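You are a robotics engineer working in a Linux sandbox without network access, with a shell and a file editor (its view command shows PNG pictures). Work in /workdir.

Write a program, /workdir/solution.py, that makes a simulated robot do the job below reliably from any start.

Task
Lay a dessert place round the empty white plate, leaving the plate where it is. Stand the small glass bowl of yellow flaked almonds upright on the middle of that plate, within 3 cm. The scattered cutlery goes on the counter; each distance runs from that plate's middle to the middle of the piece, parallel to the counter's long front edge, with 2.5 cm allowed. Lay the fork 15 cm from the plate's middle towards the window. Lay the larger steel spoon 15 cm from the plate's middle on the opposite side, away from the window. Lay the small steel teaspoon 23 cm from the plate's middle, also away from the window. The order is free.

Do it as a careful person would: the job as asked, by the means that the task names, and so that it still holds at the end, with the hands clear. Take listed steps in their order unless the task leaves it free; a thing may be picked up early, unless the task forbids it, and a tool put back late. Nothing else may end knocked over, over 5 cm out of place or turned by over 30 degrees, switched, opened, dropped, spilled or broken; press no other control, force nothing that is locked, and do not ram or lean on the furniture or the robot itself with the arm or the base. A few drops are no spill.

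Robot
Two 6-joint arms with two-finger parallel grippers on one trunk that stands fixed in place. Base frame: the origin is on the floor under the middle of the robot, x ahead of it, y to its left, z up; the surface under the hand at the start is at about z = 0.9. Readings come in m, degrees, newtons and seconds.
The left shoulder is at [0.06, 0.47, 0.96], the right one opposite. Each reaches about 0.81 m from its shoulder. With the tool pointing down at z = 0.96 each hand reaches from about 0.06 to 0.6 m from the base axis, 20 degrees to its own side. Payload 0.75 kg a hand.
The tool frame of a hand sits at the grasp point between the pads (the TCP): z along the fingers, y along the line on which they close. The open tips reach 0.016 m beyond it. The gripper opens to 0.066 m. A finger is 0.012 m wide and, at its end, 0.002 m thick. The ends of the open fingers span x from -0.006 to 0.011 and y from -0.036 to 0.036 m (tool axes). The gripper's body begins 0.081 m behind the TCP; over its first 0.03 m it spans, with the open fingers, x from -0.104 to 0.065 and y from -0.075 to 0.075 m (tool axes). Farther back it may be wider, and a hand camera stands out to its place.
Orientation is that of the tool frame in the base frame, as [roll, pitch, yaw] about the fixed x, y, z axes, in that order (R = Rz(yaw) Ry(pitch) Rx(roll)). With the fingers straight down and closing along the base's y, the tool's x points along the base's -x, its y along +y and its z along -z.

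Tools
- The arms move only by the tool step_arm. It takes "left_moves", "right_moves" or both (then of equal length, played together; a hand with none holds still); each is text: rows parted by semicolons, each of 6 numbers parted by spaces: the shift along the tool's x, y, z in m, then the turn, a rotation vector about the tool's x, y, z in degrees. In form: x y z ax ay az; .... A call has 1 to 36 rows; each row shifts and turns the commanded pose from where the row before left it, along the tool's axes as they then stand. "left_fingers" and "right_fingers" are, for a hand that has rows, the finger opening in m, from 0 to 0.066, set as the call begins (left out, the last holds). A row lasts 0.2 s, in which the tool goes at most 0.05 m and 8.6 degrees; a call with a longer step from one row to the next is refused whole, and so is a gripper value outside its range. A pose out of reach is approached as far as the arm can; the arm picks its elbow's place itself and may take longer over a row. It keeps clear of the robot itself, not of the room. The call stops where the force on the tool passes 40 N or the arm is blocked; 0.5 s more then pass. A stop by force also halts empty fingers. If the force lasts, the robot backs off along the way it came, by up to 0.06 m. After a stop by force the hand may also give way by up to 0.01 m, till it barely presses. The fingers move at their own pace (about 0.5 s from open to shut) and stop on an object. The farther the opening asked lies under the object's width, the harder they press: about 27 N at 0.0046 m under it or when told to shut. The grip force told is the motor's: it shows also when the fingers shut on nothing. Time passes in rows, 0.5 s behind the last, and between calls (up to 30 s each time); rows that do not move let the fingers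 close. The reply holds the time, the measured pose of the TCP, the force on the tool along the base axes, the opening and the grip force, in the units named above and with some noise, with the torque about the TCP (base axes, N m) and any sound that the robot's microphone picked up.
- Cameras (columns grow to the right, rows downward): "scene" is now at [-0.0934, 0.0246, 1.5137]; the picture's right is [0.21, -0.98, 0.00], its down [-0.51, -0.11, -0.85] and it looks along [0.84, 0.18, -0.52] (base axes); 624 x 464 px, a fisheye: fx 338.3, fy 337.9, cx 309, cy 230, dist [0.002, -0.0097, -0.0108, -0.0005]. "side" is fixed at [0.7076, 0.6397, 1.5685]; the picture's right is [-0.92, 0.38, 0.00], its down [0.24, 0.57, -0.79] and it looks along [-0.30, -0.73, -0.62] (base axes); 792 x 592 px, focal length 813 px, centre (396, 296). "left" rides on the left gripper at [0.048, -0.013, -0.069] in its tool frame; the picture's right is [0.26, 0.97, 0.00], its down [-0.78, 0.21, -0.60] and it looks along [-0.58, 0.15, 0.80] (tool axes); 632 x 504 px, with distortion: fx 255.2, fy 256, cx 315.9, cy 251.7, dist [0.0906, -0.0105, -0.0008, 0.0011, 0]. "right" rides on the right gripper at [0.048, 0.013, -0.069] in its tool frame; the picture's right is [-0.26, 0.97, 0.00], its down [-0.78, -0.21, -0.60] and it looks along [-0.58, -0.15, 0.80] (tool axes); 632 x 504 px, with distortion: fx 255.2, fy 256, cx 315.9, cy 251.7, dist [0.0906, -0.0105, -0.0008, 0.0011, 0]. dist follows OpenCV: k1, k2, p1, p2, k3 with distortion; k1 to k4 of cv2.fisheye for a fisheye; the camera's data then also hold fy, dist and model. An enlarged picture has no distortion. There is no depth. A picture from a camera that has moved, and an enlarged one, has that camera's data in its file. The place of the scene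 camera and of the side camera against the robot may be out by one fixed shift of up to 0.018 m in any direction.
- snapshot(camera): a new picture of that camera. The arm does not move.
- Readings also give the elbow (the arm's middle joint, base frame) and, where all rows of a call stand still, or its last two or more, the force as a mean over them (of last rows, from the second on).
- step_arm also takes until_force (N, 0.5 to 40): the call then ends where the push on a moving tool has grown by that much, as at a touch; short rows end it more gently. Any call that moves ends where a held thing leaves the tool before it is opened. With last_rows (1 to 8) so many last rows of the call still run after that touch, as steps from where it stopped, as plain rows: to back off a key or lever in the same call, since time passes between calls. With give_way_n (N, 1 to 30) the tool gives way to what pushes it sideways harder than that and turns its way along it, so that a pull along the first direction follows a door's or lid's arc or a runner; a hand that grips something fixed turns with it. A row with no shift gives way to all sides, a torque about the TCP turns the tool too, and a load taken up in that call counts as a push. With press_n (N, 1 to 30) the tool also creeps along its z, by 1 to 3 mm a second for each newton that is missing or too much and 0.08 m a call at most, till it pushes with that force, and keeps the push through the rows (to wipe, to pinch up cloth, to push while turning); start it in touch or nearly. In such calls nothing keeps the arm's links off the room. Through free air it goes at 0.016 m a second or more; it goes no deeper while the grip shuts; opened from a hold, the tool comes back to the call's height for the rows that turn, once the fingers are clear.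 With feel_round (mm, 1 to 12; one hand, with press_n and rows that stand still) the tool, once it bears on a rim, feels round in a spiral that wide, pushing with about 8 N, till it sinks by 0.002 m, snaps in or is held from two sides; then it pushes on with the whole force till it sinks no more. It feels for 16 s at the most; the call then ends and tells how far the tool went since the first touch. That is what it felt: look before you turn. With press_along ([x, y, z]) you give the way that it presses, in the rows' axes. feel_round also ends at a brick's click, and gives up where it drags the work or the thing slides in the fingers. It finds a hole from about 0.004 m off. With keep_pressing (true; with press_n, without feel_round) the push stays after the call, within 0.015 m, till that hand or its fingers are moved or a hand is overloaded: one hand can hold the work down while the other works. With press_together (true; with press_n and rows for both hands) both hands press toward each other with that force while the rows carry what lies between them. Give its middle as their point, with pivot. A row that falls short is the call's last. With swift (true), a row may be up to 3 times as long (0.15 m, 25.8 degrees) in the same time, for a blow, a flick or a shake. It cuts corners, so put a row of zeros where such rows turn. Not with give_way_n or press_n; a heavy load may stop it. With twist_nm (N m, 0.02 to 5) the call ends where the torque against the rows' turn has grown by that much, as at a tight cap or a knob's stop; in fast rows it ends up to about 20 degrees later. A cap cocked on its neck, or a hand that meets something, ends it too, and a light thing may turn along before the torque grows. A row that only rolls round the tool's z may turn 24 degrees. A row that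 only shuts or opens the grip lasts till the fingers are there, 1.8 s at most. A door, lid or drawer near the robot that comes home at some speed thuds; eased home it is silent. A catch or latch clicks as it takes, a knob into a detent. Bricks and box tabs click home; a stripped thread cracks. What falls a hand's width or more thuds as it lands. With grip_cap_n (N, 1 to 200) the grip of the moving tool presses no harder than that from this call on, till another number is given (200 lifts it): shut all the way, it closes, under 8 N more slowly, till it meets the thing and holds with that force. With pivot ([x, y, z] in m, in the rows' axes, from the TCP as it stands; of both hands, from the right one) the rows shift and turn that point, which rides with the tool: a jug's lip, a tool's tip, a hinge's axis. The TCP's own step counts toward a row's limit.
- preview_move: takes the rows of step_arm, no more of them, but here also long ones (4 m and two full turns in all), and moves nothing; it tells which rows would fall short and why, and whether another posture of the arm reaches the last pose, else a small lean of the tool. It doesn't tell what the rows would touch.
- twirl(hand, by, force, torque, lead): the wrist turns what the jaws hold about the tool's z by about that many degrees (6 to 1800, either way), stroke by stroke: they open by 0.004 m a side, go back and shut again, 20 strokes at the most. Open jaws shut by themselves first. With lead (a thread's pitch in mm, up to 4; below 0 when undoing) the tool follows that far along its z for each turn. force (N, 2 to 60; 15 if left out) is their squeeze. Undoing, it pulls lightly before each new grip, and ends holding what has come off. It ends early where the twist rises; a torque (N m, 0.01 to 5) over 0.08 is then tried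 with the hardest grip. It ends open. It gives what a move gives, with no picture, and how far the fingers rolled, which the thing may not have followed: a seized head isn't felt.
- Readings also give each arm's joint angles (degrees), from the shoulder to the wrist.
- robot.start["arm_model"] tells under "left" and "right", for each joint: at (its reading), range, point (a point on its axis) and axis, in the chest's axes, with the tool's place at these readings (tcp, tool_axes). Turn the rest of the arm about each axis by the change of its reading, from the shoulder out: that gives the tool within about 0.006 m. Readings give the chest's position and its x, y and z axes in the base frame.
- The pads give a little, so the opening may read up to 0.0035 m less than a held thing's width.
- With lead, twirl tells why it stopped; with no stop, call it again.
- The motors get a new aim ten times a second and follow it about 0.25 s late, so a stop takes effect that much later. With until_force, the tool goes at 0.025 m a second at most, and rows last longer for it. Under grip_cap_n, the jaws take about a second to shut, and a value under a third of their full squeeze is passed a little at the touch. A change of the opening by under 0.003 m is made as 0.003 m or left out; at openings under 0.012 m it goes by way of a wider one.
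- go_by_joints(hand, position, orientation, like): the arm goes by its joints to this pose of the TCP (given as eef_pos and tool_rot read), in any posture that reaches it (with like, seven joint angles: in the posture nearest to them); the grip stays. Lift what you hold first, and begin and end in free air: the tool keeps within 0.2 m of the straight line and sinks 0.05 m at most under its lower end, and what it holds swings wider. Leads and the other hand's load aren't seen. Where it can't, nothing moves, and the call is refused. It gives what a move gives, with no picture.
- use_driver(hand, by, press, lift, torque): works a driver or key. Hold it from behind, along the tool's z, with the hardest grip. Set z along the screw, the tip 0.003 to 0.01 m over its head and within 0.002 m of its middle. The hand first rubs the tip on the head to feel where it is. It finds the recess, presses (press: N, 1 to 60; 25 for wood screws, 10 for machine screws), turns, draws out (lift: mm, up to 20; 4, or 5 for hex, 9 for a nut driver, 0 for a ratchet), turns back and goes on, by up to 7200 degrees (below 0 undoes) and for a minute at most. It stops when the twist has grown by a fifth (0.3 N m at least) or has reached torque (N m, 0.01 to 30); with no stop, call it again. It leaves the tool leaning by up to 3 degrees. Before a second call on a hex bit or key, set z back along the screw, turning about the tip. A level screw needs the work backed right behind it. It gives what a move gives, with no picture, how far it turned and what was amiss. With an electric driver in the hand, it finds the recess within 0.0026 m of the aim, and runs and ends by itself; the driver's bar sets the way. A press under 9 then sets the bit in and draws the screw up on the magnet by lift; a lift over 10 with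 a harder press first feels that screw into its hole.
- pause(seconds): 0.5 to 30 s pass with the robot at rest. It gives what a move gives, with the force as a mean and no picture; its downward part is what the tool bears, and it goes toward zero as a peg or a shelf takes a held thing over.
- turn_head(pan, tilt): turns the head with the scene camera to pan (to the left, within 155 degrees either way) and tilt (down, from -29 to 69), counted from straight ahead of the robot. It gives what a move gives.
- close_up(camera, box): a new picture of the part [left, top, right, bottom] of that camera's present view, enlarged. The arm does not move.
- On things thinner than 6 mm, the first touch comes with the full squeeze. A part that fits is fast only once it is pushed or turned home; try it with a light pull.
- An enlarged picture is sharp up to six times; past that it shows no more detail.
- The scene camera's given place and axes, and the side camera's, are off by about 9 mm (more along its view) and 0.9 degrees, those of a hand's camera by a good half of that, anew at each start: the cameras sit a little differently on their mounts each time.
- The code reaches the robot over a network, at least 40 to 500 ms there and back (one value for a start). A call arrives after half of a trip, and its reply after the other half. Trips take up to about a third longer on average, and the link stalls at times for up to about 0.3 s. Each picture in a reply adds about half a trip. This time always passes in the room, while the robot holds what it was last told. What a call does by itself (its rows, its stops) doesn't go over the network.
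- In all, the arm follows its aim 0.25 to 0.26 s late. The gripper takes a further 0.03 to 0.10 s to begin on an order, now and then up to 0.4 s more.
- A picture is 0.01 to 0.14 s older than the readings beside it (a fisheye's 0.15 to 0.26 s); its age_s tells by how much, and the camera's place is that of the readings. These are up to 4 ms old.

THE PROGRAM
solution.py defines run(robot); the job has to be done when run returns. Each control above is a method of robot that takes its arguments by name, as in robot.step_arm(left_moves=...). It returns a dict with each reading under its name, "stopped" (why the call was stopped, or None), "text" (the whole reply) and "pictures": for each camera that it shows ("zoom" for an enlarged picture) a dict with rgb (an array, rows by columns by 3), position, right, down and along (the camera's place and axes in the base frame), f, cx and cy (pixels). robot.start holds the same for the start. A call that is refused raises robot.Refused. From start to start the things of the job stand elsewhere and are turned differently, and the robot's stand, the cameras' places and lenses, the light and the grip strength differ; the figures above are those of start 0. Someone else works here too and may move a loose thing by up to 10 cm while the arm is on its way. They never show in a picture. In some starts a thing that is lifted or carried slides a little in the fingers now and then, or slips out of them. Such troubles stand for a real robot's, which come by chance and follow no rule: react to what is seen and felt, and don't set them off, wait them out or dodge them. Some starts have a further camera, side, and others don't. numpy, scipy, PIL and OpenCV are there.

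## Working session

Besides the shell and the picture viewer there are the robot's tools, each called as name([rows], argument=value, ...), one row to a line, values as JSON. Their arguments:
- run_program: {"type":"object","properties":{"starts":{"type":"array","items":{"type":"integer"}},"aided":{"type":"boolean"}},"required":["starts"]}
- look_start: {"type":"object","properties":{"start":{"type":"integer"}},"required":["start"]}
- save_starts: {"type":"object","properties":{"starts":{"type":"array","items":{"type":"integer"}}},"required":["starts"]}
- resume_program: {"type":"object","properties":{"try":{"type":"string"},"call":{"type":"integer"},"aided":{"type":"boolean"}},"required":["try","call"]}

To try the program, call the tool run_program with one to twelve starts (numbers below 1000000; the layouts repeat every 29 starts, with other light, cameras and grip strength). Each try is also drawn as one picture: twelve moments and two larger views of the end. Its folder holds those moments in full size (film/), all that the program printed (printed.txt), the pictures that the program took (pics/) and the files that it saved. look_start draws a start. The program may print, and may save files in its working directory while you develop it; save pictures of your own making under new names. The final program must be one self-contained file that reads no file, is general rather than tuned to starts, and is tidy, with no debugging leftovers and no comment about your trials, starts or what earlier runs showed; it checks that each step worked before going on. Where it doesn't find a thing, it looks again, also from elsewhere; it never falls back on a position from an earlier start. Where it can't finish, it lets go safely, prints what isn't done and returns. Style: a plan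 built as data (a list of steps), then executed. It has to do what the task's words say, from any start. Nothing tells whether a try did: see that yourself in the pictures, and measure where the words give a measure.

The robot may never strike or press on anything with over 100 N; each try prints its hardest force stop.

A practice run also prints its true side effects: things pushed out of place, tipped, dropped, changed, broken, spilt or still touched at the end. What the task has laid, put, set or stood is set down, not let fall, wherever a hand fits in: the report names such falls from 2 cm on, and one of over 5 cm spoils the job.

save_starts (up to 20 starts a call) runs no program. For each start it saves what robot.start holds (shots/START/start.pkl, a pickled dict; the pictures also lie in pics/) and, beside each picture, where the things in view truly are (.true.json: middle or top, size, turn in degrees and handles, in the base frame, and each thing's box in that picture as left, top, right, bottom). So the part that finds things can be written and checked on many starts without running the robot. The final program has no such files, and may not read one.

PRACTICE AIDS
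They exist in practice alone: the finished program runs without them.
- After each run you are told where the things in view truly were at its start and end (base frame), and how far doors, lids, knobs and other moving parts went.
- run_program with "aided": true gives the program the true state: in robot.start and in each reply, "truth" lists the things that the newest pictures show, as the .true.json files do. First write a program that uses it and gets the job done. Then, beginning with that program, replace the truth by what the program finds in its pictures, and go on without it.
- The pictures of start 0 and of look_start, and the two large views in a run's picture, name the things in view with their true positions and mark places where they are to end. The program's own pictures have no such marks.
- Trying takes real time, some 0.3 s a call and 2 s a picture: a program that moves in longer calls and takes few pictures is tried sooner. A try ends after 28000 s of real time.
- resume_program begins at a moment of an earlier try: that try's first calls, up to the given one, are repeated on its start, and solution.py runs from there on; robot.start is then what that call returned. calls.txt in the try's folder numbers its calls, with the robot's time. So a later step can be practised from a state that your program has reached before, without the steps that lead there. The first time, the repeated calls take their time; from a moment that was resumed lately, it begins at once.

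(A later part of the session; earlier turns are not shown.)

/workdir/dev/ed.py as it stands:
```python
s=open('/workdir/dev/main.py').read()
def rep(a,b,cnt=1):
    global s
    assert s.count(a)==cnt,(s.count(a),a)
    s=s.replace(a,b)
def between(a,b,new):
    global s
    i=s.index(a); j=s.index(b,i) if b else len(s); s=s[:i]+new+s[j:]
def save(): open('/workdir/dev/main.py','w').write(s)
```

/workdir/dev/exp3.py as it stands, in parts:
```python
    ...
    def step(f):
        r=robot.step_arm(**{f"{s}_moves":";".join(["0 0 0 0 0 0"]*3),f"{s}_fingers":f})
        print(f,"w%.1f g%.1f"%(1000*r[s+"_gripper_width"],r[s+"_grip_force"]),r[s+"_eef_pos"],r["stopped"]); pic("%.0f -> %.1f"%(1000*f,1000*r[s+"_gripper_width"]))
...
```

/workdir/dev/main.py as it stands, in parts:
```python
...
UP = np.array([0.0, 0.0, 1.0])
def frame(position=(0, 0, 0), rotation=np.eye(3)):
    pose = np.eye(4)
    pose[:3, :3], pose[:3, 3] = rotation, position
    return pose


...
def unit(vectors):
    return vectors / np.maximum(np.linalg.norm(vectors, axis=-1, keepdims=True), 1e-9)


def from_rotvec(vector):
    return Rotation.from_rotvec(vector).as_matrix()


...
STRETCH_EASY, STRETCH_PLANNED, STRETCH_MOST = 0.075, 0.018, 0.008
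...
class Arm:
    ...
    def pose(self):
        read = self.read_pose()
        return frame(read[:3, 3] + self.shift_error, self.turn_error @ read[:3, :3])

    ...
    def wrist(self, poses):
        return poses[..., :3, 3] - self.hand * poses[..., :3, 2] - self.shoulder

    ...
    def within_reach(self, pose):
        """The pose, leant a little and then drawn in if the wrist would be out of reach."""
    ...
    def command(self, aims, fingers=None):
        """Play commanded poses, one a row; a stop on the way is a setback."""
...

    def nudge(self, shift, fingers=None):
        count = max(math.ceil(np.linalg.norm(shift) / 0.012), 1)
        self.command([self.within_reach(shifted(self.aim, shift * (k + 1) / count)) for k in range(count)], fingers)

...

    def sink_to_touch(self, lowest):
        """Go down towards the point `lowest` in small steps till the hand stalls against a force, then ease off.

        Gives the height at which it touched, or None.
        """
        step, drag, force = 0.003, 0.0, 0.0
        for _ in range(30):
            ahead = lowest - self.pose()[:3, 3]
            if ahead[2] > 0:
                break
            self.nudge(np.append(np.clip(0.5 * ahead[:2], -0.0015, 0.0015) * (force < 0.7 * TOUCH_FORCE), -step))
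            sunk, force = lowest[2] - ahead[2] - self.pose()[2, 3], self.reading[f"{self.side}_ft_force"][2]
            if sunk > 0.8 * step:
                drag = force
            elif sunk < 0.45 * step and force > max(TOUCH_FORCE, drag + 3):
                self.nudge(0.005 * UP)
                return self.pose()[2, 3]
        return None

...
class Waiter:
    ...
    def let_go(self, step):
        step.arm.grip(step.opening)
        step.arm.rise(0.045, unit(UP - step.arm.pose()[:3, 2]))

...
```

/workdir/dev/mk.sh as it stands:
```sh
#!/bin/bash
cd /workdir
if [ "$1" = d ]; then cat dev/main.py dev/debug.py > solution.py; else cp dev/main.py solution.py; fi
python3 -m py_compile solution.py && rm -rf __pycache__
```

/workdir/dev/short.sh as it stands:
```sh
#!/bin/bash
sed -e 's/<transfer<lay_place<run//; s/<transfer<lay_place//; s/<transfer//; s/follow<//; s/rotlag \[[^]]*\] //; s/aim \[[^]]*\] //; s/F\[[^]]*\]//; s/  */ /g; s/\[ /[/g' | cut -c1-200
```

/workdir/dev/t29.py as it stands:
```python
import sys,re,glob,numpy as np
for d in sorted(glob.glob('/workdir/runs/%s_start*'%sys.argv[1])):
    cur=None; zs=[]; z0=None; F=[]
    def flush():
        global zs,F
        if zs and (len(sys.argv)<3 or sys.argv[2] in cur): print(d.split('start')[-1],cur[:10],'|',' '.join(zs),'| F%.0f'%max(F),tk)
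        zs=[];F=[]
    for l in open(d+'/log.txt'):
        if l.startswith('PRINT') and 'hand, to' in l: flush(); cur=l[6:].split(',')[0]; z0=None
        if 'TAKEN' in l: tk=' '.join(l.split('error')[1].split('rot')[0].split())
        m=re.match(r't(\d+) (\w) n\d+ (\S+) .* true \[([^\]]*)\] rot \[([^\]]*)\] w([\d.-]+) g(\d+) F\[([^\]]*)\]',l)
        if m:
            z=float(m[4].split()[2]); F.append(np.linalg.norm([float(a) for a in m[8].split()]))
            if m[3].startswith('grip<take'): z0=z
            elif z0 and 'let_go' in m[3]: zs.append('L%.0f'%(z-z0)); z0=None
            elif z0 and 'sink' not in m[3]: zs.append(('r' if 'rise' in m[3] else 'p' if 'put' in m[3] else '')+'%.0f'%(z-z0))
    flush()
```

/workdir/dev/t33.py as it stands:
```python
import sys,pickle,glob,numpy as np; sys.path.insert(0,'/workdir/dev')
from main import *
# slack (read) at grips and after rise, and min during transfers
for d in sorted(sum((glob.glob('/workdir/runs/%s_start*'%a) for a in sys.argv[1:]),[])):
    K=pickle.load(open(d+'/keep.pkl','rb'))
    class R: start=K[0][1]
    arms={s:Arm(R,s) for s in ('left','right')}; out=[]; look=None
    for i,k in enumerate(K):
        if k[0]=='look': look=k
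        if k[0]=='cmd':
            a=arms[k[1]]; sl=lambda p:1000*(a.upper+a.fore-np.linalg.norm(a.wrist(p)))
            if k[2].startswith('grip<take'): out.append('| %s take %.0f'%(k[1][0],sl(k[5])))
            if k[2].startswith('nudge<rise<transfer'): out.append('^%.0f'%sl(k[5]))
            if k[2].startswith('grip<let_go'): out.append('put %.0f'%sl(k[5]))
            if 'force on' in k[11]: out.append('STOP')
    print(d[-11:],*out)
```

```bash
cd /workdir; ls runs/015_start33; n=$(grep -n "PRINT bowl: left" runs/015_start33/log.txt | cut -d: -f1); sed -n "$((n-1)),$((n+62))p" runs/015_start33/log.txt | dev/short.sh | grep -v "carry<exec"
```

```text
calls.txt
film
film.png
keep.pkl
log.txt
pics
printed.txt
solution.py
SURVEY {'plate': [598.0, 143.0, 900.0, 0], 'bowl': [413.0, -34.0, 900.0, 0], 'fork': [334.0, 139.0, 900.0, -75], 'spoon': [460.0, -203.0, 900.0, 69], 'teaspoon': [327.0, -332.0, 900.0, -31]}
PRINT bowl: left hand, to x 0.599, y 0.143
t130 l n15 go<close_in<take lag [1.6 4.1 4. ] true [412.3 66.2 1106.9] rot [-16.8 -9.3 -18.3] w66.0 g0 
 LOOK #8 close_in<take<execute n143 shift [2.9 -1.1 1.1] turn [0.3 0.9 3.3] true [415.2 65.1 1108. ] 0.5s
t133 l n6 go<close_in<take lag [2. 2.3 5.9] true [420.6 43.5 1043.6] rot [-18. -9.4 -17.6] w66.0 g0 
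 LOOK #9 close_in<take<execute n124 shift [3.1 -1.6 0.7] turn [0.4 1.1 3.2] true [420.8 43. 1043.2] 0.5s
 NEAR bowl (array([4.2, 0.3, 0. ]), 0.0, 'rock', 0)
t135 l n4 go<close_in<take lag [2. 2.4 7.3] true [428.1 34.3 1010.2] rot [-18. -9.3 -18.2] w66.0 g0 
 LOOK #10 close_in<take<execute n115 shift [3.4 -1.4 1. ] turn [0.4 1.1 3.1] true [428.4 34.5 1010.5] 0.5s
 NEAR bowl (array([0.3, -0.8, 0. ]), 0.0, 'rock', 0)
t138 l n3 go<close_in<take lag [1.1 2.8 7.1] true [430. 25.6 985. ] rot [-17.8 -8.7 -18.7] w40.0 g0 
 LOOK #11 close_in<take<execute n80 shift [3.3 -1.5 0. ] turn [0.4 1.1 3.1] true [429.9 25.5 984. ] 0.5s
 NEAR bowl (array([-0.8, 0.3, 0. ]), 0.0, 'rock', 0)
t140 l n4 go<take lag [1.6 1.5 7.6] true [433.3 15.8 961.3] rot [-18. -8.9 -18.2] w40.0 g0 
t141 l n2 go<settle<take lag [1.8 1.2 7.9] true [434.4 12.3 947.8] rot [-18. -8.9 -18.1] w40.0 g0 
t143 l n3 grip<take<execute lag [1.7 0. 5.2] true [434.3 11.1 945.1] rot [-18. -9.2 -18.2] w3.4 g26 
 TAKEN bowl error [0. -0.6 2.8] dz -2.5 rot [0.1 -0.2 0.1] w3.4
t144 l n3 nudge<rise<execute lag [1. 1.2 -24.1] true [426.8 19.9 947.8] rot [-16.3 -6.8 -18.1] w3.1 g26 
t145 l n3 nudge<rise<execute lag [1.6 0.3 -24.8] true [421.2 26. 976.4] rot [-16.2 -6.7 -18.1] w3.1 g26 
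t146 l n1 nudge<rise<carry lag [2. -0.4 -22.4] true [420.2 26.9 983.6] rot [-16.4 -7. -18. ] w3.1 g26 
 PLATESHIFT [0.2 0.3 0. ]
 LOOK #12 put<execute<lay_place FAILED shift [3.3 -1.5 0. ] turn [0.4 1.1 3.1] true [586.2 190.8 980.2] 0.9s
t160 l n1 nudge<sink_to_touch<put lag [-1.2 -1.3 -2.3] true [587.4 192. 976.2] rot [-13.5 -14.7 21.4] w3.1 g25 
t161 l n1 nudge<sink_to_touch<put lag [-1.1 -1. -5.1] true [586.5 192.8 970.4] rot [-13.4 -14.4 21.5] w3.1 g26 
t162 l n1 nudge<sink_to_touch<put lag [-1.2 -0.4 -6.8] true [585.9 193.4 965.7] rot [-13.2 -14.3 21.5] w3.1 g26 
t163 l n1 nudge<sink_to_touch<put lag [-1.3 -0.2 -8.2] true [585.6 193.3 961.3] rot [-13.3 -14.3 21.5] w3.1 g26 
t164 l n1 nudge<sink_to_touch<put lag [-0.7 0. -6.7] true [586.2 193.3 959.8] rot [-13.4 -14.4 21.5] w3.1 g25 
t165 l n1 nudge<sink_to_touch<put lag [-1.1 0.7 -7.6] true [585.5 193.8 955.9] rot [-13.3 -14.3 21.5] w3.1 g26 
t166 l n1 nudge<sink_to_touch<put lag [-1. 0.9 -6.6] true [585.6 193.5 953.9] rot [-13.4 -14.5 21.6] w3.1 g26 
t167 l n1 nudge<sink_to_touch<put lag [-0.2 0.9 -4. ] true [586.3 193.2 953.5] rot [-13.6 -14.6 21.6] w3.1 g26 
t168 l n1 nudge<sink_to_touch<put lag [0.2 1. -3.6] true [586.3 193.1 950.9] rot [-13.5 -14.7 21.6] w3.1 g26 
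t169 l n1 nudge<sink_to_touch<put lag [1.1 0.8 -1.5] true [586.8 192.8 950. ] rot [-13.8 -15. 21.7] w3.1 g26 
t170 l n1 nudge<sink_to_touch<put lag [1.3 0.5 1.4] true [587. 192.5 949.9] rot [-13.8 -15.2 21.6] w3.1 g26 
t170 l n1 nudge<sink_to_touch<put lag [2. 0.2 4.4] true [587.7 192.2 949.9] rot [-14. -15.5 21.6] w3.1 g26 
t172 l n1 nudge<sink_to_touch<put lag [1.8 0.2 -0.6] true [587.5 192.2 949.9] rot [-14. -15.5 21.6] w3.1 g26 
t173 l n3 grip<let_go<execute lag [0.2 -0.2 -0.9] true [585.9 191.8 949.6] rot [-13.9 -15.1 21.7] w40.3 g0 
t175 l n4 nudge<rise<let_go lag [-1.5 0. -23.4] true [570.9 199.6 972.1] rot [-12.7 -13.2 21.6] w40.3 g0 
t176 l n2 nudge<rise<let_go lag [-0.6 -0.9 -23.9] true [565.1 202.5 994.1] rot [-12.7 -13.2 21.6] w40.3 g0 
t177 l n5 nudge<rise<park<photograph lag [2. -2.5 -21.8] true [544.3 212.7 1042.1] rot [-13.8 -13.8 18.4] w40.3 g0 
t181 l n14 go<park<photograph lag [4. 1.5 -3.2] true [282. 444. 1178.6] rot [-2.8 -1.8 -35.3] w66.0 g0 
t197 l n2 go<park<find_places lag [1.3 1.8 -2.7] true [277.3 440.3 1160.5] rot [-0.3 0.4 -34.8] w66.0 g0 
SURVEY {'plate': [598.0, 143.0, 900.0, 0], 'bowl': [609.0, 143.0, 907.0, 0], 'fork': [334.0, 139.0, 900.0, -75], 'spoon': [460.0, -203.0, 900.0, 69], 'teaspoon': [327.0, -332.0, 900.0, -31]}
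PRINT fork: left hand, to x 0.600, y 0.293
t200 l n11 go<close_in<take lag [-2.3 5.1 2.1] true [321.1 179.8 1079.7] rot [-5.6 -9.4 -74.8] w66.0 g0 
 LOOK #13 close_in<take<execute n190 shift [3.9 0.7 2.1] turn [0.3 0.9 3.3] true [325. 180.5 1081.8] 0.6s
t202 l n6 go<close_in<take lag [0.1 1.3 5. ] true [329.8 162.6 1018.8] rot [-6.4 -9.2 -75.1] w66.0 g0 
 LOOK #14 close_in<take<execute n165 shift [4. 0.9 1.7] turn [0.4 1. 3.2] true [329.9 162.8 1018.4] 0.6s
 NEAR fork (array([0.5, 0.1, 0. ]), 0.0, 'rock', 0)
t205 l n4 go<close_in<take lag [1.5 -1.1 7.6] true [330.7 158.4 984. ] rot [-6.8 -9. -75.5] w66.0 g0 
 LOOK #15 close_in<take<execute n144 shift [3.8 0.9 1.6] turn [0.4 1.1 3.1] true [330.5 158.4 983.9] 0.6s
 NEAR fork (array([-0.2, 0.7, 0. ]), 0.0, 'rock', 0)
t207 l n3 go<close_in<take lag [0.7 -0.2 7.6] true [331.2 151.3 952.5] rot [-6.7 -8.2 -75.2] w34.1 g0 
 LOOK #16 close_in<take<execute n89 shift [4.3 0.8 1.2] turn [0.4 1.1 3.1] true [331.7 151.2 952.1] 0.4s
 NEAR fork (array([0.5, 0.1, 0. ]), 0.0, 'rock', 0)
```

```bash
cd /workdir/dev; cat > /tmp/e.py <<'E'
from ed import *
between("    def nudge(","    def sink_to_touch",'''    def nudge(self, shift, lean=np.zeros(3)):
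        count = max(math.ceil(np.linalg.norm(shift) / 0.012), 1)
        position, rotation = self.aim[:3, 3], self.aim[:3, :3]
        self.command([self.within_reach(frame(position + share * shift, from_rotvec(share * lean) @ rotation))
                      for share in np.arange(1, count + 1) / count])

    def grip(self, opening):
        self.command([self.aim] * 3, opening)

    def rise(self, height):
        """Go up by a height, making up for what friction swallows. A long arm swings up from the shoulder."""
        goal, outward = self.pose()[2, 3] + height, (self.aim[:3, 3] - self.shoulder) * [1, 1, 0]
        is_long = np.linalg.norm(self.wrist(self.aim)) > self.upper + self.fore - STRETCH_EASY
        swing = is_long * np.cross(outward, UP) / (outward @ outward)
        for _ in range(3):
            missing = goal - self.pose()[2, 3]
            if missing > 0.004:
                self.nudge(missing * UP, missing * swing)

''')
rep("step.arm.rise(0.045, unit(UP - step.arm.pose()[:3, 2]))","step.arm.rise(0.045)")
save()
E
PYTHONPATH=. python3 /tmp/e.py; cd ..; dev/mk.sh d; python3 dev/t29.py 015 2>&1 | tail -20; cd dev; python3 t33.py 015
```

```text
33 bowl: left | r3 r31 r38 40 40 36 30 32 40 46 49 35 35 L4 | F27 [ 0. -0.6 2.8] dz -2.5
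33 fork: left | r8 r26 29 26 27 26 26 26 26 26 26 34 28 25 26 25 26 27 26 L0 | F23 [-0.7 -1.4 -2.3] dz 2.4
33 teaspoon:  | r16 r26 30 31 26 28 29 33 35 34 34 34 34 32 31 32 28 29 p29 L4 | F23 [-0.7 -0.1 -1.9] dz 2.0
33 spoon: rig | r7 r26 27 30 36 28 27 27 26 24 26 25 26 24 24 25 26 L4 | F31 [-1.3 -2.5 -2.4] dz 2.8
41 bowl: righ | r1 r31 38 31 30 31 30 30 29 28 27 27 26 26 26 L-6 | F36 [-0.3 0.5 2.1] dz -1.7
41 bowl: left | r3 r29 33 31 32 41 40 44 49 43 36 36 L4 | F29 [0.5 0.3 1. ] dz -0.9
41 fork: left | r11 r27 30 31 38 38 38 37 29 27 26 31 26 26 26 26 26 26 26 L-0 | F18 [-0.2 -0.4 0.1] dz -0.1
41 spoon: lef | r9 r25 27 26 25 25 25 25 33 36 26 25 27 27 L4 | F31 [-0.2 0. -0.6] dz 0.7
41 teaspoon:  | r7 r26 28 36 27 24 26 25 24 23 25 24 25 24 25 24 L5 | F29 [-0.4 0.2 -1.4] dz 1.3
43 fork: left | r9 r25 r39 43 47 42 39 38 37 36 33 31 L-0 | F26 [ 1.3 -1. -0.9] dz 0.9
43 bowl: righ | r2 r34 38 37 34 33 33 33 32 32 30 32 34 35 42 47 35 36 31 32 33 27 26 p28 L-5 | F29 [1.2 0.3 1.4] dz -1.7
43 bowl: left | r17 r27 r32 36 35 37 36 38 45 36 34 35 L11 | F31 [0.5 0.4 2. ] dz -1.8
43 spoon: rig | r4 r26 28 38 30 24 27 25 26 26 25 27 25 26 26 L-2 | F29 [-0.9 -0. -1.2] dz 1.5
43 teaspoon:  | r4 r26 26 31 35 26 24 25 26 25 24 25 25 26 25 25 p25 L0 | F28 [-0.2 3.4 -1.3] dz 1.4
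48 bowl: righ | r2 r32 33 37 31 30 33 30 33 32 40 44 54 38 35 38 37 33 36 34 36 36 L-2 | F35 [ 1.1 -0.4 3.1] dz -2.8
48 bowl: left | r12 r30 r35 41 49 36 36 38 36 36 36 L5 | F32 [ 0.5 -0.4 3.1] dz -3.1
48 fork: left | r-0 r25 31 26 31 43 43 43 42 42 37 36 29 33 26 26 25 26 L0 | F35 [0.3 0.3 0. ] dz -0.1
48 spoon: rig | r11 r26 31 30 27 26 25 26 26 26 24 25 25 26 25 26 L1 | F31 [-2.6 3.1 -2.4] dz 3.4
48 teaspoon:  | r8 r25 30 35 25 24 25 L25 | F20 [-1.3 -0.8 -2.4] dz 2.7
48 teaspoon:  | r5 r23 44 25 25 26 26 L-0 | F31 [-2.2 0.5 -6.8] dz 6.9
015_start29 | r take 36 ^36 ^33 put 186 | l take 50 ^49 ^47 put 56 | l take 231 ^222 ^216 put 65 | r take 176 ^171 ^162 put 49 | r take 267 ^257 ^252 put 46
/015_start3 | l take 240 ^232 ^225 put 110 | l take 58 ^58 ^57 put 49 | r take 90 ^84 ^79 ^77 put 80 | l take 52 ^52 ^51 ^50 put 50 | r take 27 ^24 ^21 ^21 put 115 | l take 76 ^66 ^62 put 66
015_start30 | l take 197 ^189 ^182 put 53 | r take 40 ^40 ^38 put 110 | l take 62 ^61 ^60 put 51 | r take 268 ^261 ^253 put 39 | r take 111 ^105 ^99 ^96 put 54
015_start31 | r take 47 ^47 ^43 put 202 | l take 145 ^133 ^127 ^124 put 52 | l take 212 ^204 ^197 put 62 | r take 297 ^290 ^283 put 61 | r take 168 ^162 ^155 put 59
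015_start33 | r take 37 ^37 ^35 put 90 | l take 55 ^55 ^52 put 59 | l take 192 ^184 ^177 put 67 | r take 313 ^304 ^299 put 50 | r take 216 ^211 ^204 put 30
015_start41 | r take 41 ^40 ^37 put 164 | l take 57 ^57 ^56 put 69 | l take 220 ^211 ^204 put 118 | l take 52 ^51 ^51 put 54 | r take 208 ^203 ^196 put 51
015_start43 | l take 152 ^146 ^139 put 63 | r take 69 ^69 ^65 put 92 | l take 104 ^94 ^89 ^87 put 55 | r take 215 ^208 ^200 put 60 | r take 206 ^200 ^191 put 58
015_start48 | r take 58 ^58 ^55 put 42 | l take 172 ^161 ^152 put 52 put 93 | l take 50 ^49 ^47 put 52 | r take 333 ^324 ^316 put 44 | r take 177 ^170 ^162 put 88 | r take 149 ^144 ^136 put 39
```

run_program(starts=[32,34,35,36,37,38,39,40,42,44,46,47])

```text
start 32: the program did not end by itself; ended at 8 s after 14 calls; force stops 0; side effects: none; picture: runs/016_start32/film.png
truly, at the start (base frame, m): smoked glass bowl middle [0.689, -0.109, 0.926], turned -90.0 degrees; side plate middle [0.548, 0.263, 0.91], turned -90.0 degrees; fork middle [0.354, 0.292, 0.911], turned -75.0 degrees; kitchen counter top [0.685, -0.3, 0.9], turned -90.0 degrees; spoon middle [0.317, 0.036, 0.909], turned 70.0 degrees; teaspoon middle [0.497, -0.237, 0.907], turned -30.0 degrees; whisk middle [0.575, -0.63, 0.927], turned 86.0 degrees; wooden spoon middle [0.517, -0.87, 0.908], turned 92.0 degrees; hob heat dial middle [0.668, -0.88, 0.937], turned to 210.0 degrees (shut 210.0, open 0.0); fluted glass bowl middle [0.7, -0.475, 0.928], turned -83.0 degrees
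truly, at the end (base frame, m): smoked glass bowl middle [0.689, -0.109, 0.926], turned -90.0 degrees; side plate middle [0.548, 0.263, 0.91], turned -90.0 degrees; fork middle [0.354, 0.292, 0.911], turned -75.0 degrees; kitchen counter top [0.685, -0.3, 0.9], turned -90.0 degrees; spoon middle [0.317, 0.036, 0.909], turned 70.0 degrees; teaspoon middle [0.497, -0.237, 0.907], turned -30.0 degrees; whisk middle [0.575, -0.63, 0.927], turned 86.0 degrees
truly, parts that move: hob heat dial turns from 210 (shut) to 0 (open) degrees: 210 at the start, 210 to 210 on the way, 210 at the end

start 34: the program ran to its end; ended at 380 s after 325 calls; force stops 0; side effects: none; picture: runs/016_start34/film.png
truly, at the start (base frame, m): smoked glass bowl middle [0.689, -0.209, 0.926], turned -90.0 degrees; side plate middle [0.502, 0.113, 0.91], turned -90.0 degrees; fork middle [0.346, 0.16, 0.911], turned -75.0 degrees; kitchen counter top [0.685, -0.4, 0.9], turned -90.0 degrees; spoon middle [0.463, -0.116, 0.909], turned 70.0 degrees; teaspoon middle [0.427, -0.294, 0.907], turned -30.0 degrees; whisk middle [0.575, -0.73, 0.927], turned 86.0 degrees; wooden spoon middle [0.517, -0.97, 0.908], turned 92.0 degrees; fluted glass bowl middle [0.7, -0.575, 0.928], turned -83.0 degrees
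truly, at the end (base frame, m): smoked glass bowl middle [0.505, 0.113, 0.933], turned 12.0 degrees; side plate middle [0.502, 0.113, 0.91], turned -90.0 degrees; fork middle [0.5, 0.264, 0.911], turned 0.0 degrees; kitchen counter top [0.685, -0.4, 0.9], turned -90.0 degrees; spoon middle [0.506, -0.036, 0.909], turned 0.0 degrees; teaspoon middle [0.502, -0.117, 0.907], turned 1.0 degrees; top counter drawer middle [0.482, -0.4, 0.771], slid to 0.0 (shut 0.0, open 0.475); fluted glass bowl middle [0.659, -0.444, 0.928], turned -90.0 degrees
truly, parts that move: top counter drawer slides from 0 (shut) to 475 (open) mm: 0 at the start, 0 to 0 on the way, 0 at the end; baking cupboard door turns from 0 (shut) to 108 (open) degrees: 0 at the start, 0 to 0 on the way, 0 at the end; second counter drawer slides from 0 (shut) to 475 (open) mm: 0 at the start, 0 to 0 on the way, 0 at the end
bowl: right hand, to x 0.340, y -0.070
bowl: left hand, to x 0.500, y 0.116
fork: left hand, to x 0.501, y 0.266
spoon: right hand, to x 0.500, y -0.034
setback: the spoon is not where it was
spoon: right hand, to x 0.500, y -0.034
teaspoon: right hand, to x 0.500, y -0.114
done: the place is laid

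start 35: the program ran to its end; ended at 471 s after 404 calls; force stops 0; side effects: none; picture: runs/016_start35/film.png
truly, at the start (base frame, m): smoked glass bowl middle [0.689, -0.308, 0.926], turned -90.0 degrees; side plate middle [0.564, 0.045, 0.91], turned -90.0 degrees; fork middle [0.269, 0.176, 0.911], turned -75.0 degrees; kitchen counter top [0.685, -0.5, 0.9], turned -90.0 degrees; spoon middle [0.292, -0.08, 0.909], turned 70.0 degrees; teaspoon middle [0.546, -0.295, 0.907], turned -30.0 degrees; whisk middle [0.575, -0.83, 0.927], turned 86.0 degrees; wooden spoon middle [0.517, -1.07, 0.908], turned 92.0 degrees; fluted glass bowl middle [0.7, -0.675, 0.928], turned -83.0 degrees; top counter drawer middle [0.482, -0.5, 0.771], slid to 0.0 (shut 0.0, open 0.475); fluted glass bowl middle [0.659, -0.543, 0.928], turned -90.0 degrees
truly, at the end (base frame, m): smoked glass bowl middle [0.571, 0.035, 0.933], turned -140.0 degrees; side plate middle [0.564, 0.045, 0.91], turned -90.0 degrees; fork middle [0.564, 0.194, 0.911], turned 0.0 degrees; kitchen counter top [0.685, -0.5, 0.9], turned -90.0 degrees; spoon middle [0.566, -0.104, 0.909], turned -1.0 degrees; teaspoon middle [0.564, -0.182, 0.907], turned 1.0 degrees; window handle middle [0.524, 0.679, 1.447], turned to 0.0 degrees (shut 0.0, open 90.0)
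truly, parts that move: top counter drawer slides from 0 (shut) to 475 (open) mm: 0 at the start, 0 to 0 on the way, 0 at the end; window handle turns from 0 (shut) to 90 (open) degrees: 0 at the start, 0 to 0 on the way, 0 at the end; baking cupboard door turns from 0 (shut) to 108 (open) degrees: 0 at the start, 0 to 0 on the way, 0 at the end
fork: left hand, to x 0.567, y 0.198
setback: the fork is not where it was
bowl: right hand, to x 0.375, y -0.140
bowl: left hand, to x 0.567, y 0.048
fork: left hand, to x 0.567, y 0.198
spoon: right hand, to x 0.567, y -0.102
spoon: right hand, to x 0.567, y -0.102
teaspoon: right hand, to x 0.567, y -0.182
done: the place is laid

start 36: the program ran to its end; ended at 344 s after 311 calls; force stops 0; side effects: something was spilt; picture: runs/016_start36/film.png
truly, at the start (base frame, m): smoked glass bowl middle [0.689, -0.308, 0.926], turned -90.0 degrees; side plate middle [0.542, 0.036, 0.91], turned -90.0 degrees; fork middle [0.275, -0.057, 0.911], turned -75.0 degrees; kitchen counter top [0.685, -0.5, 0.9], turned -90.0 degrees; spoon middle [0.414, -0.182, 0.909], turned 70.0 degrees; teaspoon middle [0.441, -0.359, 0.907], turned -30.0 degrees; whisk middle [0.575, -0.83, 0.927], turned 86.0 degrees; wooden spoon middle [0.517, -1.07, 0.908], turned 92.0 degrees
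truly, at the end (base frame, m): smoked glass bowl middle [0.555, 0.025, 0.933], turned -16.0 degrees; side plate middle [0.542, 0.036, 0.91], turned -90.0 degrees; fork middle [0.54, 0.184, 0.911], turned -1.0 degrees; kitchen counter top [0.685, -0.5, 0.9], turned -90.0 degrees; spoon middle [0.54, -0.113, 0.909], turned -2.0 degrees; teaspoon middle [0.543, -0.193, 0.907], turned 2.0 degrees; window handle middle [0.524, 0.679, 1.447], turned to 0.0 degrees (shut 0.0, open 90.0); top counter drawer middle [0.482, -0.5, 0.771], slid to 0.0 (shut 0.0, open 0.475); banana middle [0.65, 0.52, 0.919], turned 0.0 degrees
truly, parts that move: window handle turns from 0 (shut) to 90 (open) degrees: 0 at the start, 0 to 0 on the way, 0 at the end; top counter drawer slides from 0 (shut) to 475 (open) mm: 0 at the start, 0 to 0 on the way, 0 at the end; baking cupboard door turns from 0 (shut) to 108 (open) degrees: 0 at the start, 0 to 0 on the way, 0 at the end
bowl: right hand, to x 0.547, y 0.039
bowl: left hand, to x 0.546, y 0.039
fork: left hand, to x 0.545, y 0.189
spoon: right hand, to x 0.547, y -0.111
teaspoon: right hand, to x 0.548, y -0.191
done: the place is laid

start 37: the program ran to its end; ended at 388 s after 298 calls; force stops 0; side effects: none; picture: runs/016_start37/film.png
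truly, at the start (base frame, m): smoked glass bowl middle [0.689, -0.208, 0.926], turned -90.0 degrees; side plate middle [0.567, 0.083, 0.91], turned -90.0 degrees; fork middle [0.365, 0.269, 0.911], turned -75.0 degrees; kitchen counter top [0.685, -0.4, 0.9], turned -90.0 degrees; spoon middle [0.374, -0.234, 0.909], turned 70.0 degrees; teaspoon middle [0.524, -0.235, 0.907], turned -30.0 degrees; whisk middle [0.575, -0.73, 0.927], turned 86.0 degrees; wooden spoon middle [0.517, -0.97, 0.908], turned 92.0 degrees
truly, at the end (base frame, m): smoked glass bowl middle [0.574, 0.083, 0.933], turned -92.0 degrees; side plate middle [0.567, 0.083, 0.91], turned -90.0 degrees; fork middle [0.57, 0.232, 0.911], turned -1.0 degrees; kitchen counter top [0.685, -0.4, 0.9], turned -90.0 degrees; spoon middle [0.573, -0.066, 0.909], turned -1.0 degrees; teaspoon middle [0.569, -0.145, 0.907], turned 0.0 degrees; top counter drawer middle [0.482, -0.4, 0.771], slid to 0.0 (shut 0.0, open 0.475); fluted glass bowl middle [0.659, -0.443, 0.928], turned -90.0 degrees
truly, parts that move: top counter drawer slides from 0 (shut) to 475 (open) mm: 0 at the start, 0 to 0 on the way, 0 at the end; baking cupboard door turns from 0 (shut) to 108 (open) degrees: 0 at the start, 0 to 0 on the way, 0 at the end; second counter drawer slides from 0 (shut) to 475 (open) mm: 0 at the start, 0 to 0 on the way, 0 at the end
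bowl: right hand, to x 0.410, y -0.000
bowl: left hand, to x 0.573, y 0.086
fork: left hand, to x 0.573, y 0.236
spoon: right hand, to x 0.573, y -0.064
teaspoon: right hand, to x 0.573, y -0.144
done: the place is laid

start 38: the program ran to its end; ended at 424 s after 314 calls; force stops 0; side effects: none; picture: runs/016_start38/film.png
truly, at the start (base frame, m): smoked glass bowl middle [0.689, -0.309, 0.926], turned -90.0 degrees; side plate middle [0.563, 0.063, 0.91], turned -90.0 degrees; fork middle [0.343, 0.036, 0.911], turned -75.0 degrees; kitchen counter top [0.685, -0.5, 0.9], turned -90.0 degrees; spoon middle [0.306, -0.18, 0.909], turned 70.0 degrees; teaspoon middle [0.494, -0.477, 0.907], turned -30.0 degrees; whisk middle [0.575, -0.83, 0.927], turned 86.0 degrees; wooden spoon middle [0.517, -1.07, 0.908], turned 92.0 degrees
truly, at the end (base frame, m): smoked glass bowl middle [0.567, 0.058, 0.933], turned -104.0 degrees; side plate middle [0.563, 0.063, 0.91], turned -90.0 degrees; fork middle [0.563, 0.214, 0.911], turned 0.0 degrees; kitchen counter top [0.685, -0.5, 0.9], turned -90.0 degrees; spoon middle [0.566, -0.088, 0.909], turned -3.0 degrees; teaspoon middle [0.565, -0.167, 0.907], turned -2.0 degrees; window handle middle [0.524, 0.678, 1.447], turned to 0.0 degrees (shut 0.0, open 90.0); top counter drawer middle [0.482, -0.5, 0.771], slid to 0.0 (shut 0.0, open 0.475)
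truly, parts that move: top counter drawer slides from 0 (shut) to 475 (open) mm: 0 at the start, 0 to 0 on the way, 0 at the end; baking cupboard door turns from 0 (shut) to 108 (open) degrees: 0 at the start, 0 to 0 on the way, 0 at the end; window handle turns from 0 (shut) to 90 (open) degrees: 0 at the start, 0 to 0 on the way, 0 at the end
fork: left hand, to x 0.564, y 0.214
bowl: right hand, to x 0.410, y -0.035
bowl: left hand, to x 0.563, y 0.064
spoon: right hand, to x 0.563, y -0.086
teaspoon: right hand, to x 0.563, y -0.166
done: the place is laid

start 39: the program ran to its end; ended at 308 s after 243 calls; force stops 0; side effects: none; picture: runs/016_start39/film.png
truly, at the start (base frame, m): smoked glass bowl middle [0.689, -0.208, 0.926], turned -90.0 degrees; side plate middle [0.522, 0.058, 0.91], turned -90.0 degrees; fork middle [0.292, 0.158, 0.911], turned -75.0 degrees; kitchen counter top [0.685, -0.4, 0.9], turned -90.0 degrees; spoon middle [0.291, -0.136, 0.909], turned 70.0 degrees; teaspoon middle [0.523, -0.248, 0.907], turned -30.0 degrees; whisk middle [0.575, -0.73, 0.927], turned 86.0 degrees; wooden spoon middle [0.517, -0.97, 0.908], turned 92.0 degrees
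truly, at the end (base frame, m): smoked glass bowl middle [0.532, 0.067, 0.933], turned -34.0 degrees; side plate middle [0.522, 0.058, 0.91], turned -90.0 degrees; fork middle [0.521, 0.209, 0.911], turned 0.0 degrees; kitchen counter top [0.685, -0.4, 0.9], turned -90.0 degrees; spoon middle [0.524, -0.089, 0.909], turned -1.0 degrees; teaspoon middle [0.523, -0.17, 0.907], turned 1.0 degrees; top counter drawer middle [0.482, -0.4, 0.771], slid to 0.0 (shut 0.0, open 0.475); fluted glass bowl middle [0.659, -0.443, 0.928], turned -90.0 degrees
truly, parts that move: top counter drawer slides from 0 (shut) to 475 (open) mm: 0 at the start, 0 to 0 on the way, 0 at the end; baking cupboard door turns from 0 (shut) to 108 (open) degrees: 0 at the start, 0 to 0 on the way, 0 at the end; second counter drawer slides from 0 (shut) to 475 (open) mm: 0 at the start, 0 to 0 on the way, 0 at the end
bowl: right hand, to x 0.524, y 0.060
fork: left hand, to x 0.525, y 0.210
spoon: right hand, to x 0.524, y -0.090
teaspoon: right hand, to x 0.523, y -0.170
done: the place is laid

start 40: the program did not end by itself; ended at 15 s after 14 calls; force stops 0; side effects: none; picture: runs/016_start40/film.png
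truly, at the start (base frame, m): smoked glass bowl middle [0.689, -0.208, 0.926], turned -90.0 degrees; side plate middle [0.517, -0.04, 0.91], turned -90.0 degrees; fork middle [0.351, 0.249, 0.911], turned -75.0 degrees; kitchen counter top [0.685, -0.4, 0.9], turned -90.0 degrees; spoon middle [0.341, -0.05, 0.909], turned 70.0 degrees; teaspoon middle [0.338, -0.315, 0.907], turned -30.0 degrees; top counter drawer middle [0.482, -0.4, 0.771], slid to 0.0 (shut 0.0, open 0.475)
truly, at the end (base frame, m): smoked glass bowl middle [0.689, -0.208, 0.926], turned -90.0 degrees; side plate middle [0.517, -0.04, 0.91], turned -90.0 degrees; fork middle [0.351, 0.249, 0.911], turned -75.0 degrees; kitchen counter top [0.685, -0.4, 0.9], turned -90.0 degrees; spoon middle [0.341, -0.05, 0.909], turned 70.0 degrees; teaspoon middle [0.338, -0.315, 0.907], turned -30.0 degrees; top counter drawer middle [0.482, -0.4, 0.771], slid to 0.0 (shut 0.0, open 0.475); fluted glass bowl middle [0.659, -0.443, 0.928], turned -90.0 degrees
truly, parts that move: top counter drawer slides from 0 (shut) to 475 (open) mm: 0 at the start, 0 to 0 on the way, 0 at the end

start 42: the program ran to its end; ended at 446 s after 323 calls; force stops 0; side effects: none; picture: runs/016_start42/film.png
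truly, at the start (base frame, m): smoked glass bowl middle [0.689, -0.259, 0.926], turned -90.0 degrees; side plate middle [0.505, 0.091, 0.91], turned -90.0 degrees; fork middle [0.304, 0.145, 0.911], turned -75.0 degrees; kitchen counter top [0.685, -0.45, 0.9], turned -90.0 degrees; spoon middle [0.362, -0.154, 0.909], turned 70.0 degrees; teaspoon middle [0.454, -0.436, 0.907], turned -30.0 degrees
truly, at the end (base frame, m): smoked glass bowl middle [0.508, 0.091, 0.933], turned 2.0 degrees; side plate middle [0.505, 0.091, 0.91], turned -90.0 degrees; fork middle [0.505, 0.24, 0.911], turned 0.0 degrees; kitchen counter top [0.685, -0.45, 0.9], turned -90.0 degrees; spoon middle [0.506, -0.058, 0.909], turned -1.0 degrees; teaspoon middle [0.504, -0.139, 0.907], turned -1.0 degrees; top counter drawer middle [0.482, -0.45, 0.771], slid to 0.0 (shut 0.0, open 0.475); fluted glass bowl middle [0.658, -0.494, 0.928], turned -90.0 degrees
truly, parts that move: top counter drawer slides from 0 (shut) to 475 (open) mm: 0 at the start, 0 to 0 on the way, 0 at the end; baking cupboard door turns from 0 (shut) to 108 (open) degrees: 0 at the start, 0 to 0 on the way, 0 at the end; second counter drawer slides from 0 (shut) to 475 (open) mm: 0 at the start, 0 to 0 on the way, 0 at the end
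fork: left hand, to x 0.504, y 0.242
setback: the fork is not where it was
fork: left hand, to x 0.504, y 0.242
spoon: right hand, to x 0.505, y -0.058
bowl: right hand, to x 0.340, y -0.000
bowl: left hand, to x 0.504, y 0.092
teaspoon: right hand, to x 0.505, y -0.138
done: the place is laid

start 44: the program ran to its end; ended at 440 s after 329 calls; force stops 0; side effects: none; picture: runs/016_start44/film.png
truly, at the start (base frame, m): smoked glass bowl middle [0.689, -0.209, 0.926], turned -90.0 degrees; side plate middle [0.549, 0.121, 0.91], turned -90.0 degrees; fork middle [0.352, 0.199, 0.911], turned -75.0 degrees; kitchen counter top [0.685, -0.4, 0.9], turned -90.0 degrees; spoon middle [0.331, -0.082, 0.909], turned 70.0 degrees; teaspoon middle [0.41, -0.334, 0.907], turned -30.0 degrees; whisk middle [0.575, -0.73, 0.927], turned 86.0 degrees; wooden spoon middle [0.517, -0.97, 0.908], turned 92.0 degrees; fluted glass bowl middle [0.7, -0.575, 0.928], turned -83.0 degrees
truly, at the end (base frame, m): smoked glass bowl middle [0.554, 0.111, 0.933], turned -38.0 degrees; side plate middle [0.549, 0.121, 0.91], turned -90.0 degrees; fork middle [0.548, 0.272, 0.911], turned 0.0 degrees; kitchen counter top [0.685, -0.4, 0.9], turned -90.0 degrees; spoon middle [0.554, -0.027, 0.909], turned 2.0 degrees; teaspoon middle [0.551, -0.108, 0.907], turned 1.0 degrees; top counter drawer middle [0.482, -0.4, 0.771], slid to 0.0 (shut 0.0, open 0.475); fluted glass bowl middle [0.659, -0.444, 0.928], turned -90.0 degrees
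truly, parts that move: top counter drawer slides from 0 (shut) to 475 (open) mm: 0 at the start, 0 to 0 on the way, 0 at the end; baking cupboard door turns from 0 (shut) to 108 (open) degrees: 0 at the start, 0 to 0 on the way, 0 at the end; second counter drawer slides from 0 (shut) to 475 (open) mm: 0 at the start, 0 to 0 on the way, 0 at the end
bowl: right hand, to x 0.410, y -0.140
bowl: left hand, to x 0.553, y 0.121
fork: left hand, to x 0.553, y 0.271
teaspoon: right hand, to x 0.554, y -0.109
spoon: right hand, to x 0.554, y -0.029
done: the place is laid

start 46: the program ran to its end; ended at 364 s after 320 calls; force stops 0; side effects: none; picture: runs/016_start46/film.png
truly, at the start (base frame, m): smoked glass bowl middle [0.689, -0.309, 0.926], turned -90.0 degrees; side plate middle [0.59, 0.069, 0.91], turned -90.0 degrees; fork middle [0.373, 0.028, 0.911], turned -75.0 degrees; kitchen counter top [0.685, -0.5, 0.9], turned -90.0 degrees; spoon middle [0.309, -0.185, 0.909], turned 70.0 degrees; teaspoon middle [0.394, -0.491, 0.907], turned -30.0 degrees; whisk middle [0.575, -0.83, 0.927], turned 86.0 degrees; wooden spoon middle [0.517, -1.07, 0.908], turned 92.0 degrees
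truly, at the end (base frame, m): smoked glass bowl middle [0.604, 0.066, 0.933], turned -131.0 degrees; side plate middle [0.59, 0.069, 0.91], turned -90.0 degrees; fork middle [0.591, 0.216, 0.911], turned -1.0 degrees; kitchen counter top [0.685, -0.5, 0.9], turned -90.0 degrees; spoon middle [0.595, -0.08, 0.909], turned 1.0 degrees; teaspoon middle [0.592, -0.16, 0.907], turned 0.0 degrees; window handle middle [0.524, 0.678, 1.447], turned to 0.0 degrees (shut 0.0, open 90.0); top counter drawer middle [0.482, -0.5, 0.771], slid to 0.0 (shut 0.0, open 0.475)
truly, parts that move: top counter drawer slides from 0 (shut) to 475 (open) mm: 0 at the start, 0 to 0 on the way, 0 at the end; baking cupboard door turns from 0 (shut) to 108 (open) degrees: 0 at the start, 0 to 0 on the way, 0 at the end; window handle turns from 0 (shut) to 90 (open) degrees: 0 at the start, 0 to 0 on the way, 0 at the end; second counter drawer slides from 0 (shut) to 475 (open) mm: 0 at the start, 0 to 0 on the way, 0 at the end
fork: left hand, to x 0.596, y 0.220
bowl: right hand, to x 0.410, y -0.035
bowl: left hand, to x 0.596, y 0.070
spoon: right hand, to x 0.596, y -0.080
teaspoon: right hand, to x 0.596, y -0.160
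done: the place is laid

start 47: the program ran to its end; ended at 351 s after 254 calls; force stops 0; side effects: none; picture: runs/016_start47/film.png
truly, at the start (base frame, m): smoked glass bowl middle [0.689, -0.308, 0.926], turned -90.0 degrees; side plate middle [0.546, 0.047, 0.91], turned -90.0 degrees; fork middle [0.281, 0.174, 0.911], turned -75.0 degrees; kitchen counter top [0.685, -0.5, 0.9], turned -90.0 degrees; spoon middle [0.284, -0.181, 0.909], turned 70.0 degrees; teaspoon middle [0.502, -0.436, 0.907], turned -30.0 degrees; whisk middle [0.575, -0.83, 0.927], turned 86.0 degrees; wooden spoon middle [0.517, -1.07, 0.908], turned 92.0 degrees
truly, at the end (base frame, m): smoked glass bowl middle [0.557, 0.059, 0.933], turned -14.0 degrees; side plate middle [0.546, 0.047, 0.91], turned -90.0 degrees; fork middle [0.546, 0.194, 0.911], turned 0.0 degrees; kitchen counter top [0.685, -0.5, 0.9], turned -90.0 degrees; spoon middle [0.548, -0.1, 0.909], turned -1.0 degrees; teaspoon middle [0.548, -0.18, 0.907], turned -1.0 degrees; top counter drawer middle [0.482, -0.5, 0.771], slid to 0.0 (shut 0.0, open 0.475); window handle middle [0.524, 0.679, 1.447], turned to 0.0 degrees (shut 0.0, open 90.0)
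truly, parts that move: window handle turns from 0 (shut) to 90 (open) degrees: 0 at the start, 0 to 0 on the way, 0 at the end; top counter drawer slides from 0 (shut) to 475 (open) mm: 0 at the start, 0 to 0 on the way, 0 at the end; baking cupboard door turns from 0 (shut) to 108 (open) degrees: 0 at the start, 0 to 0 on the way, 0 at the end
fork: left hand, to x 0.552, y 0.198
spoon: right hand, to x 0.551, y -0.102
teaspoon: right hand, to x 0.551, y -0.182
bowl: right hand, to x 0.551, y 0.048
done: the place is laid
```

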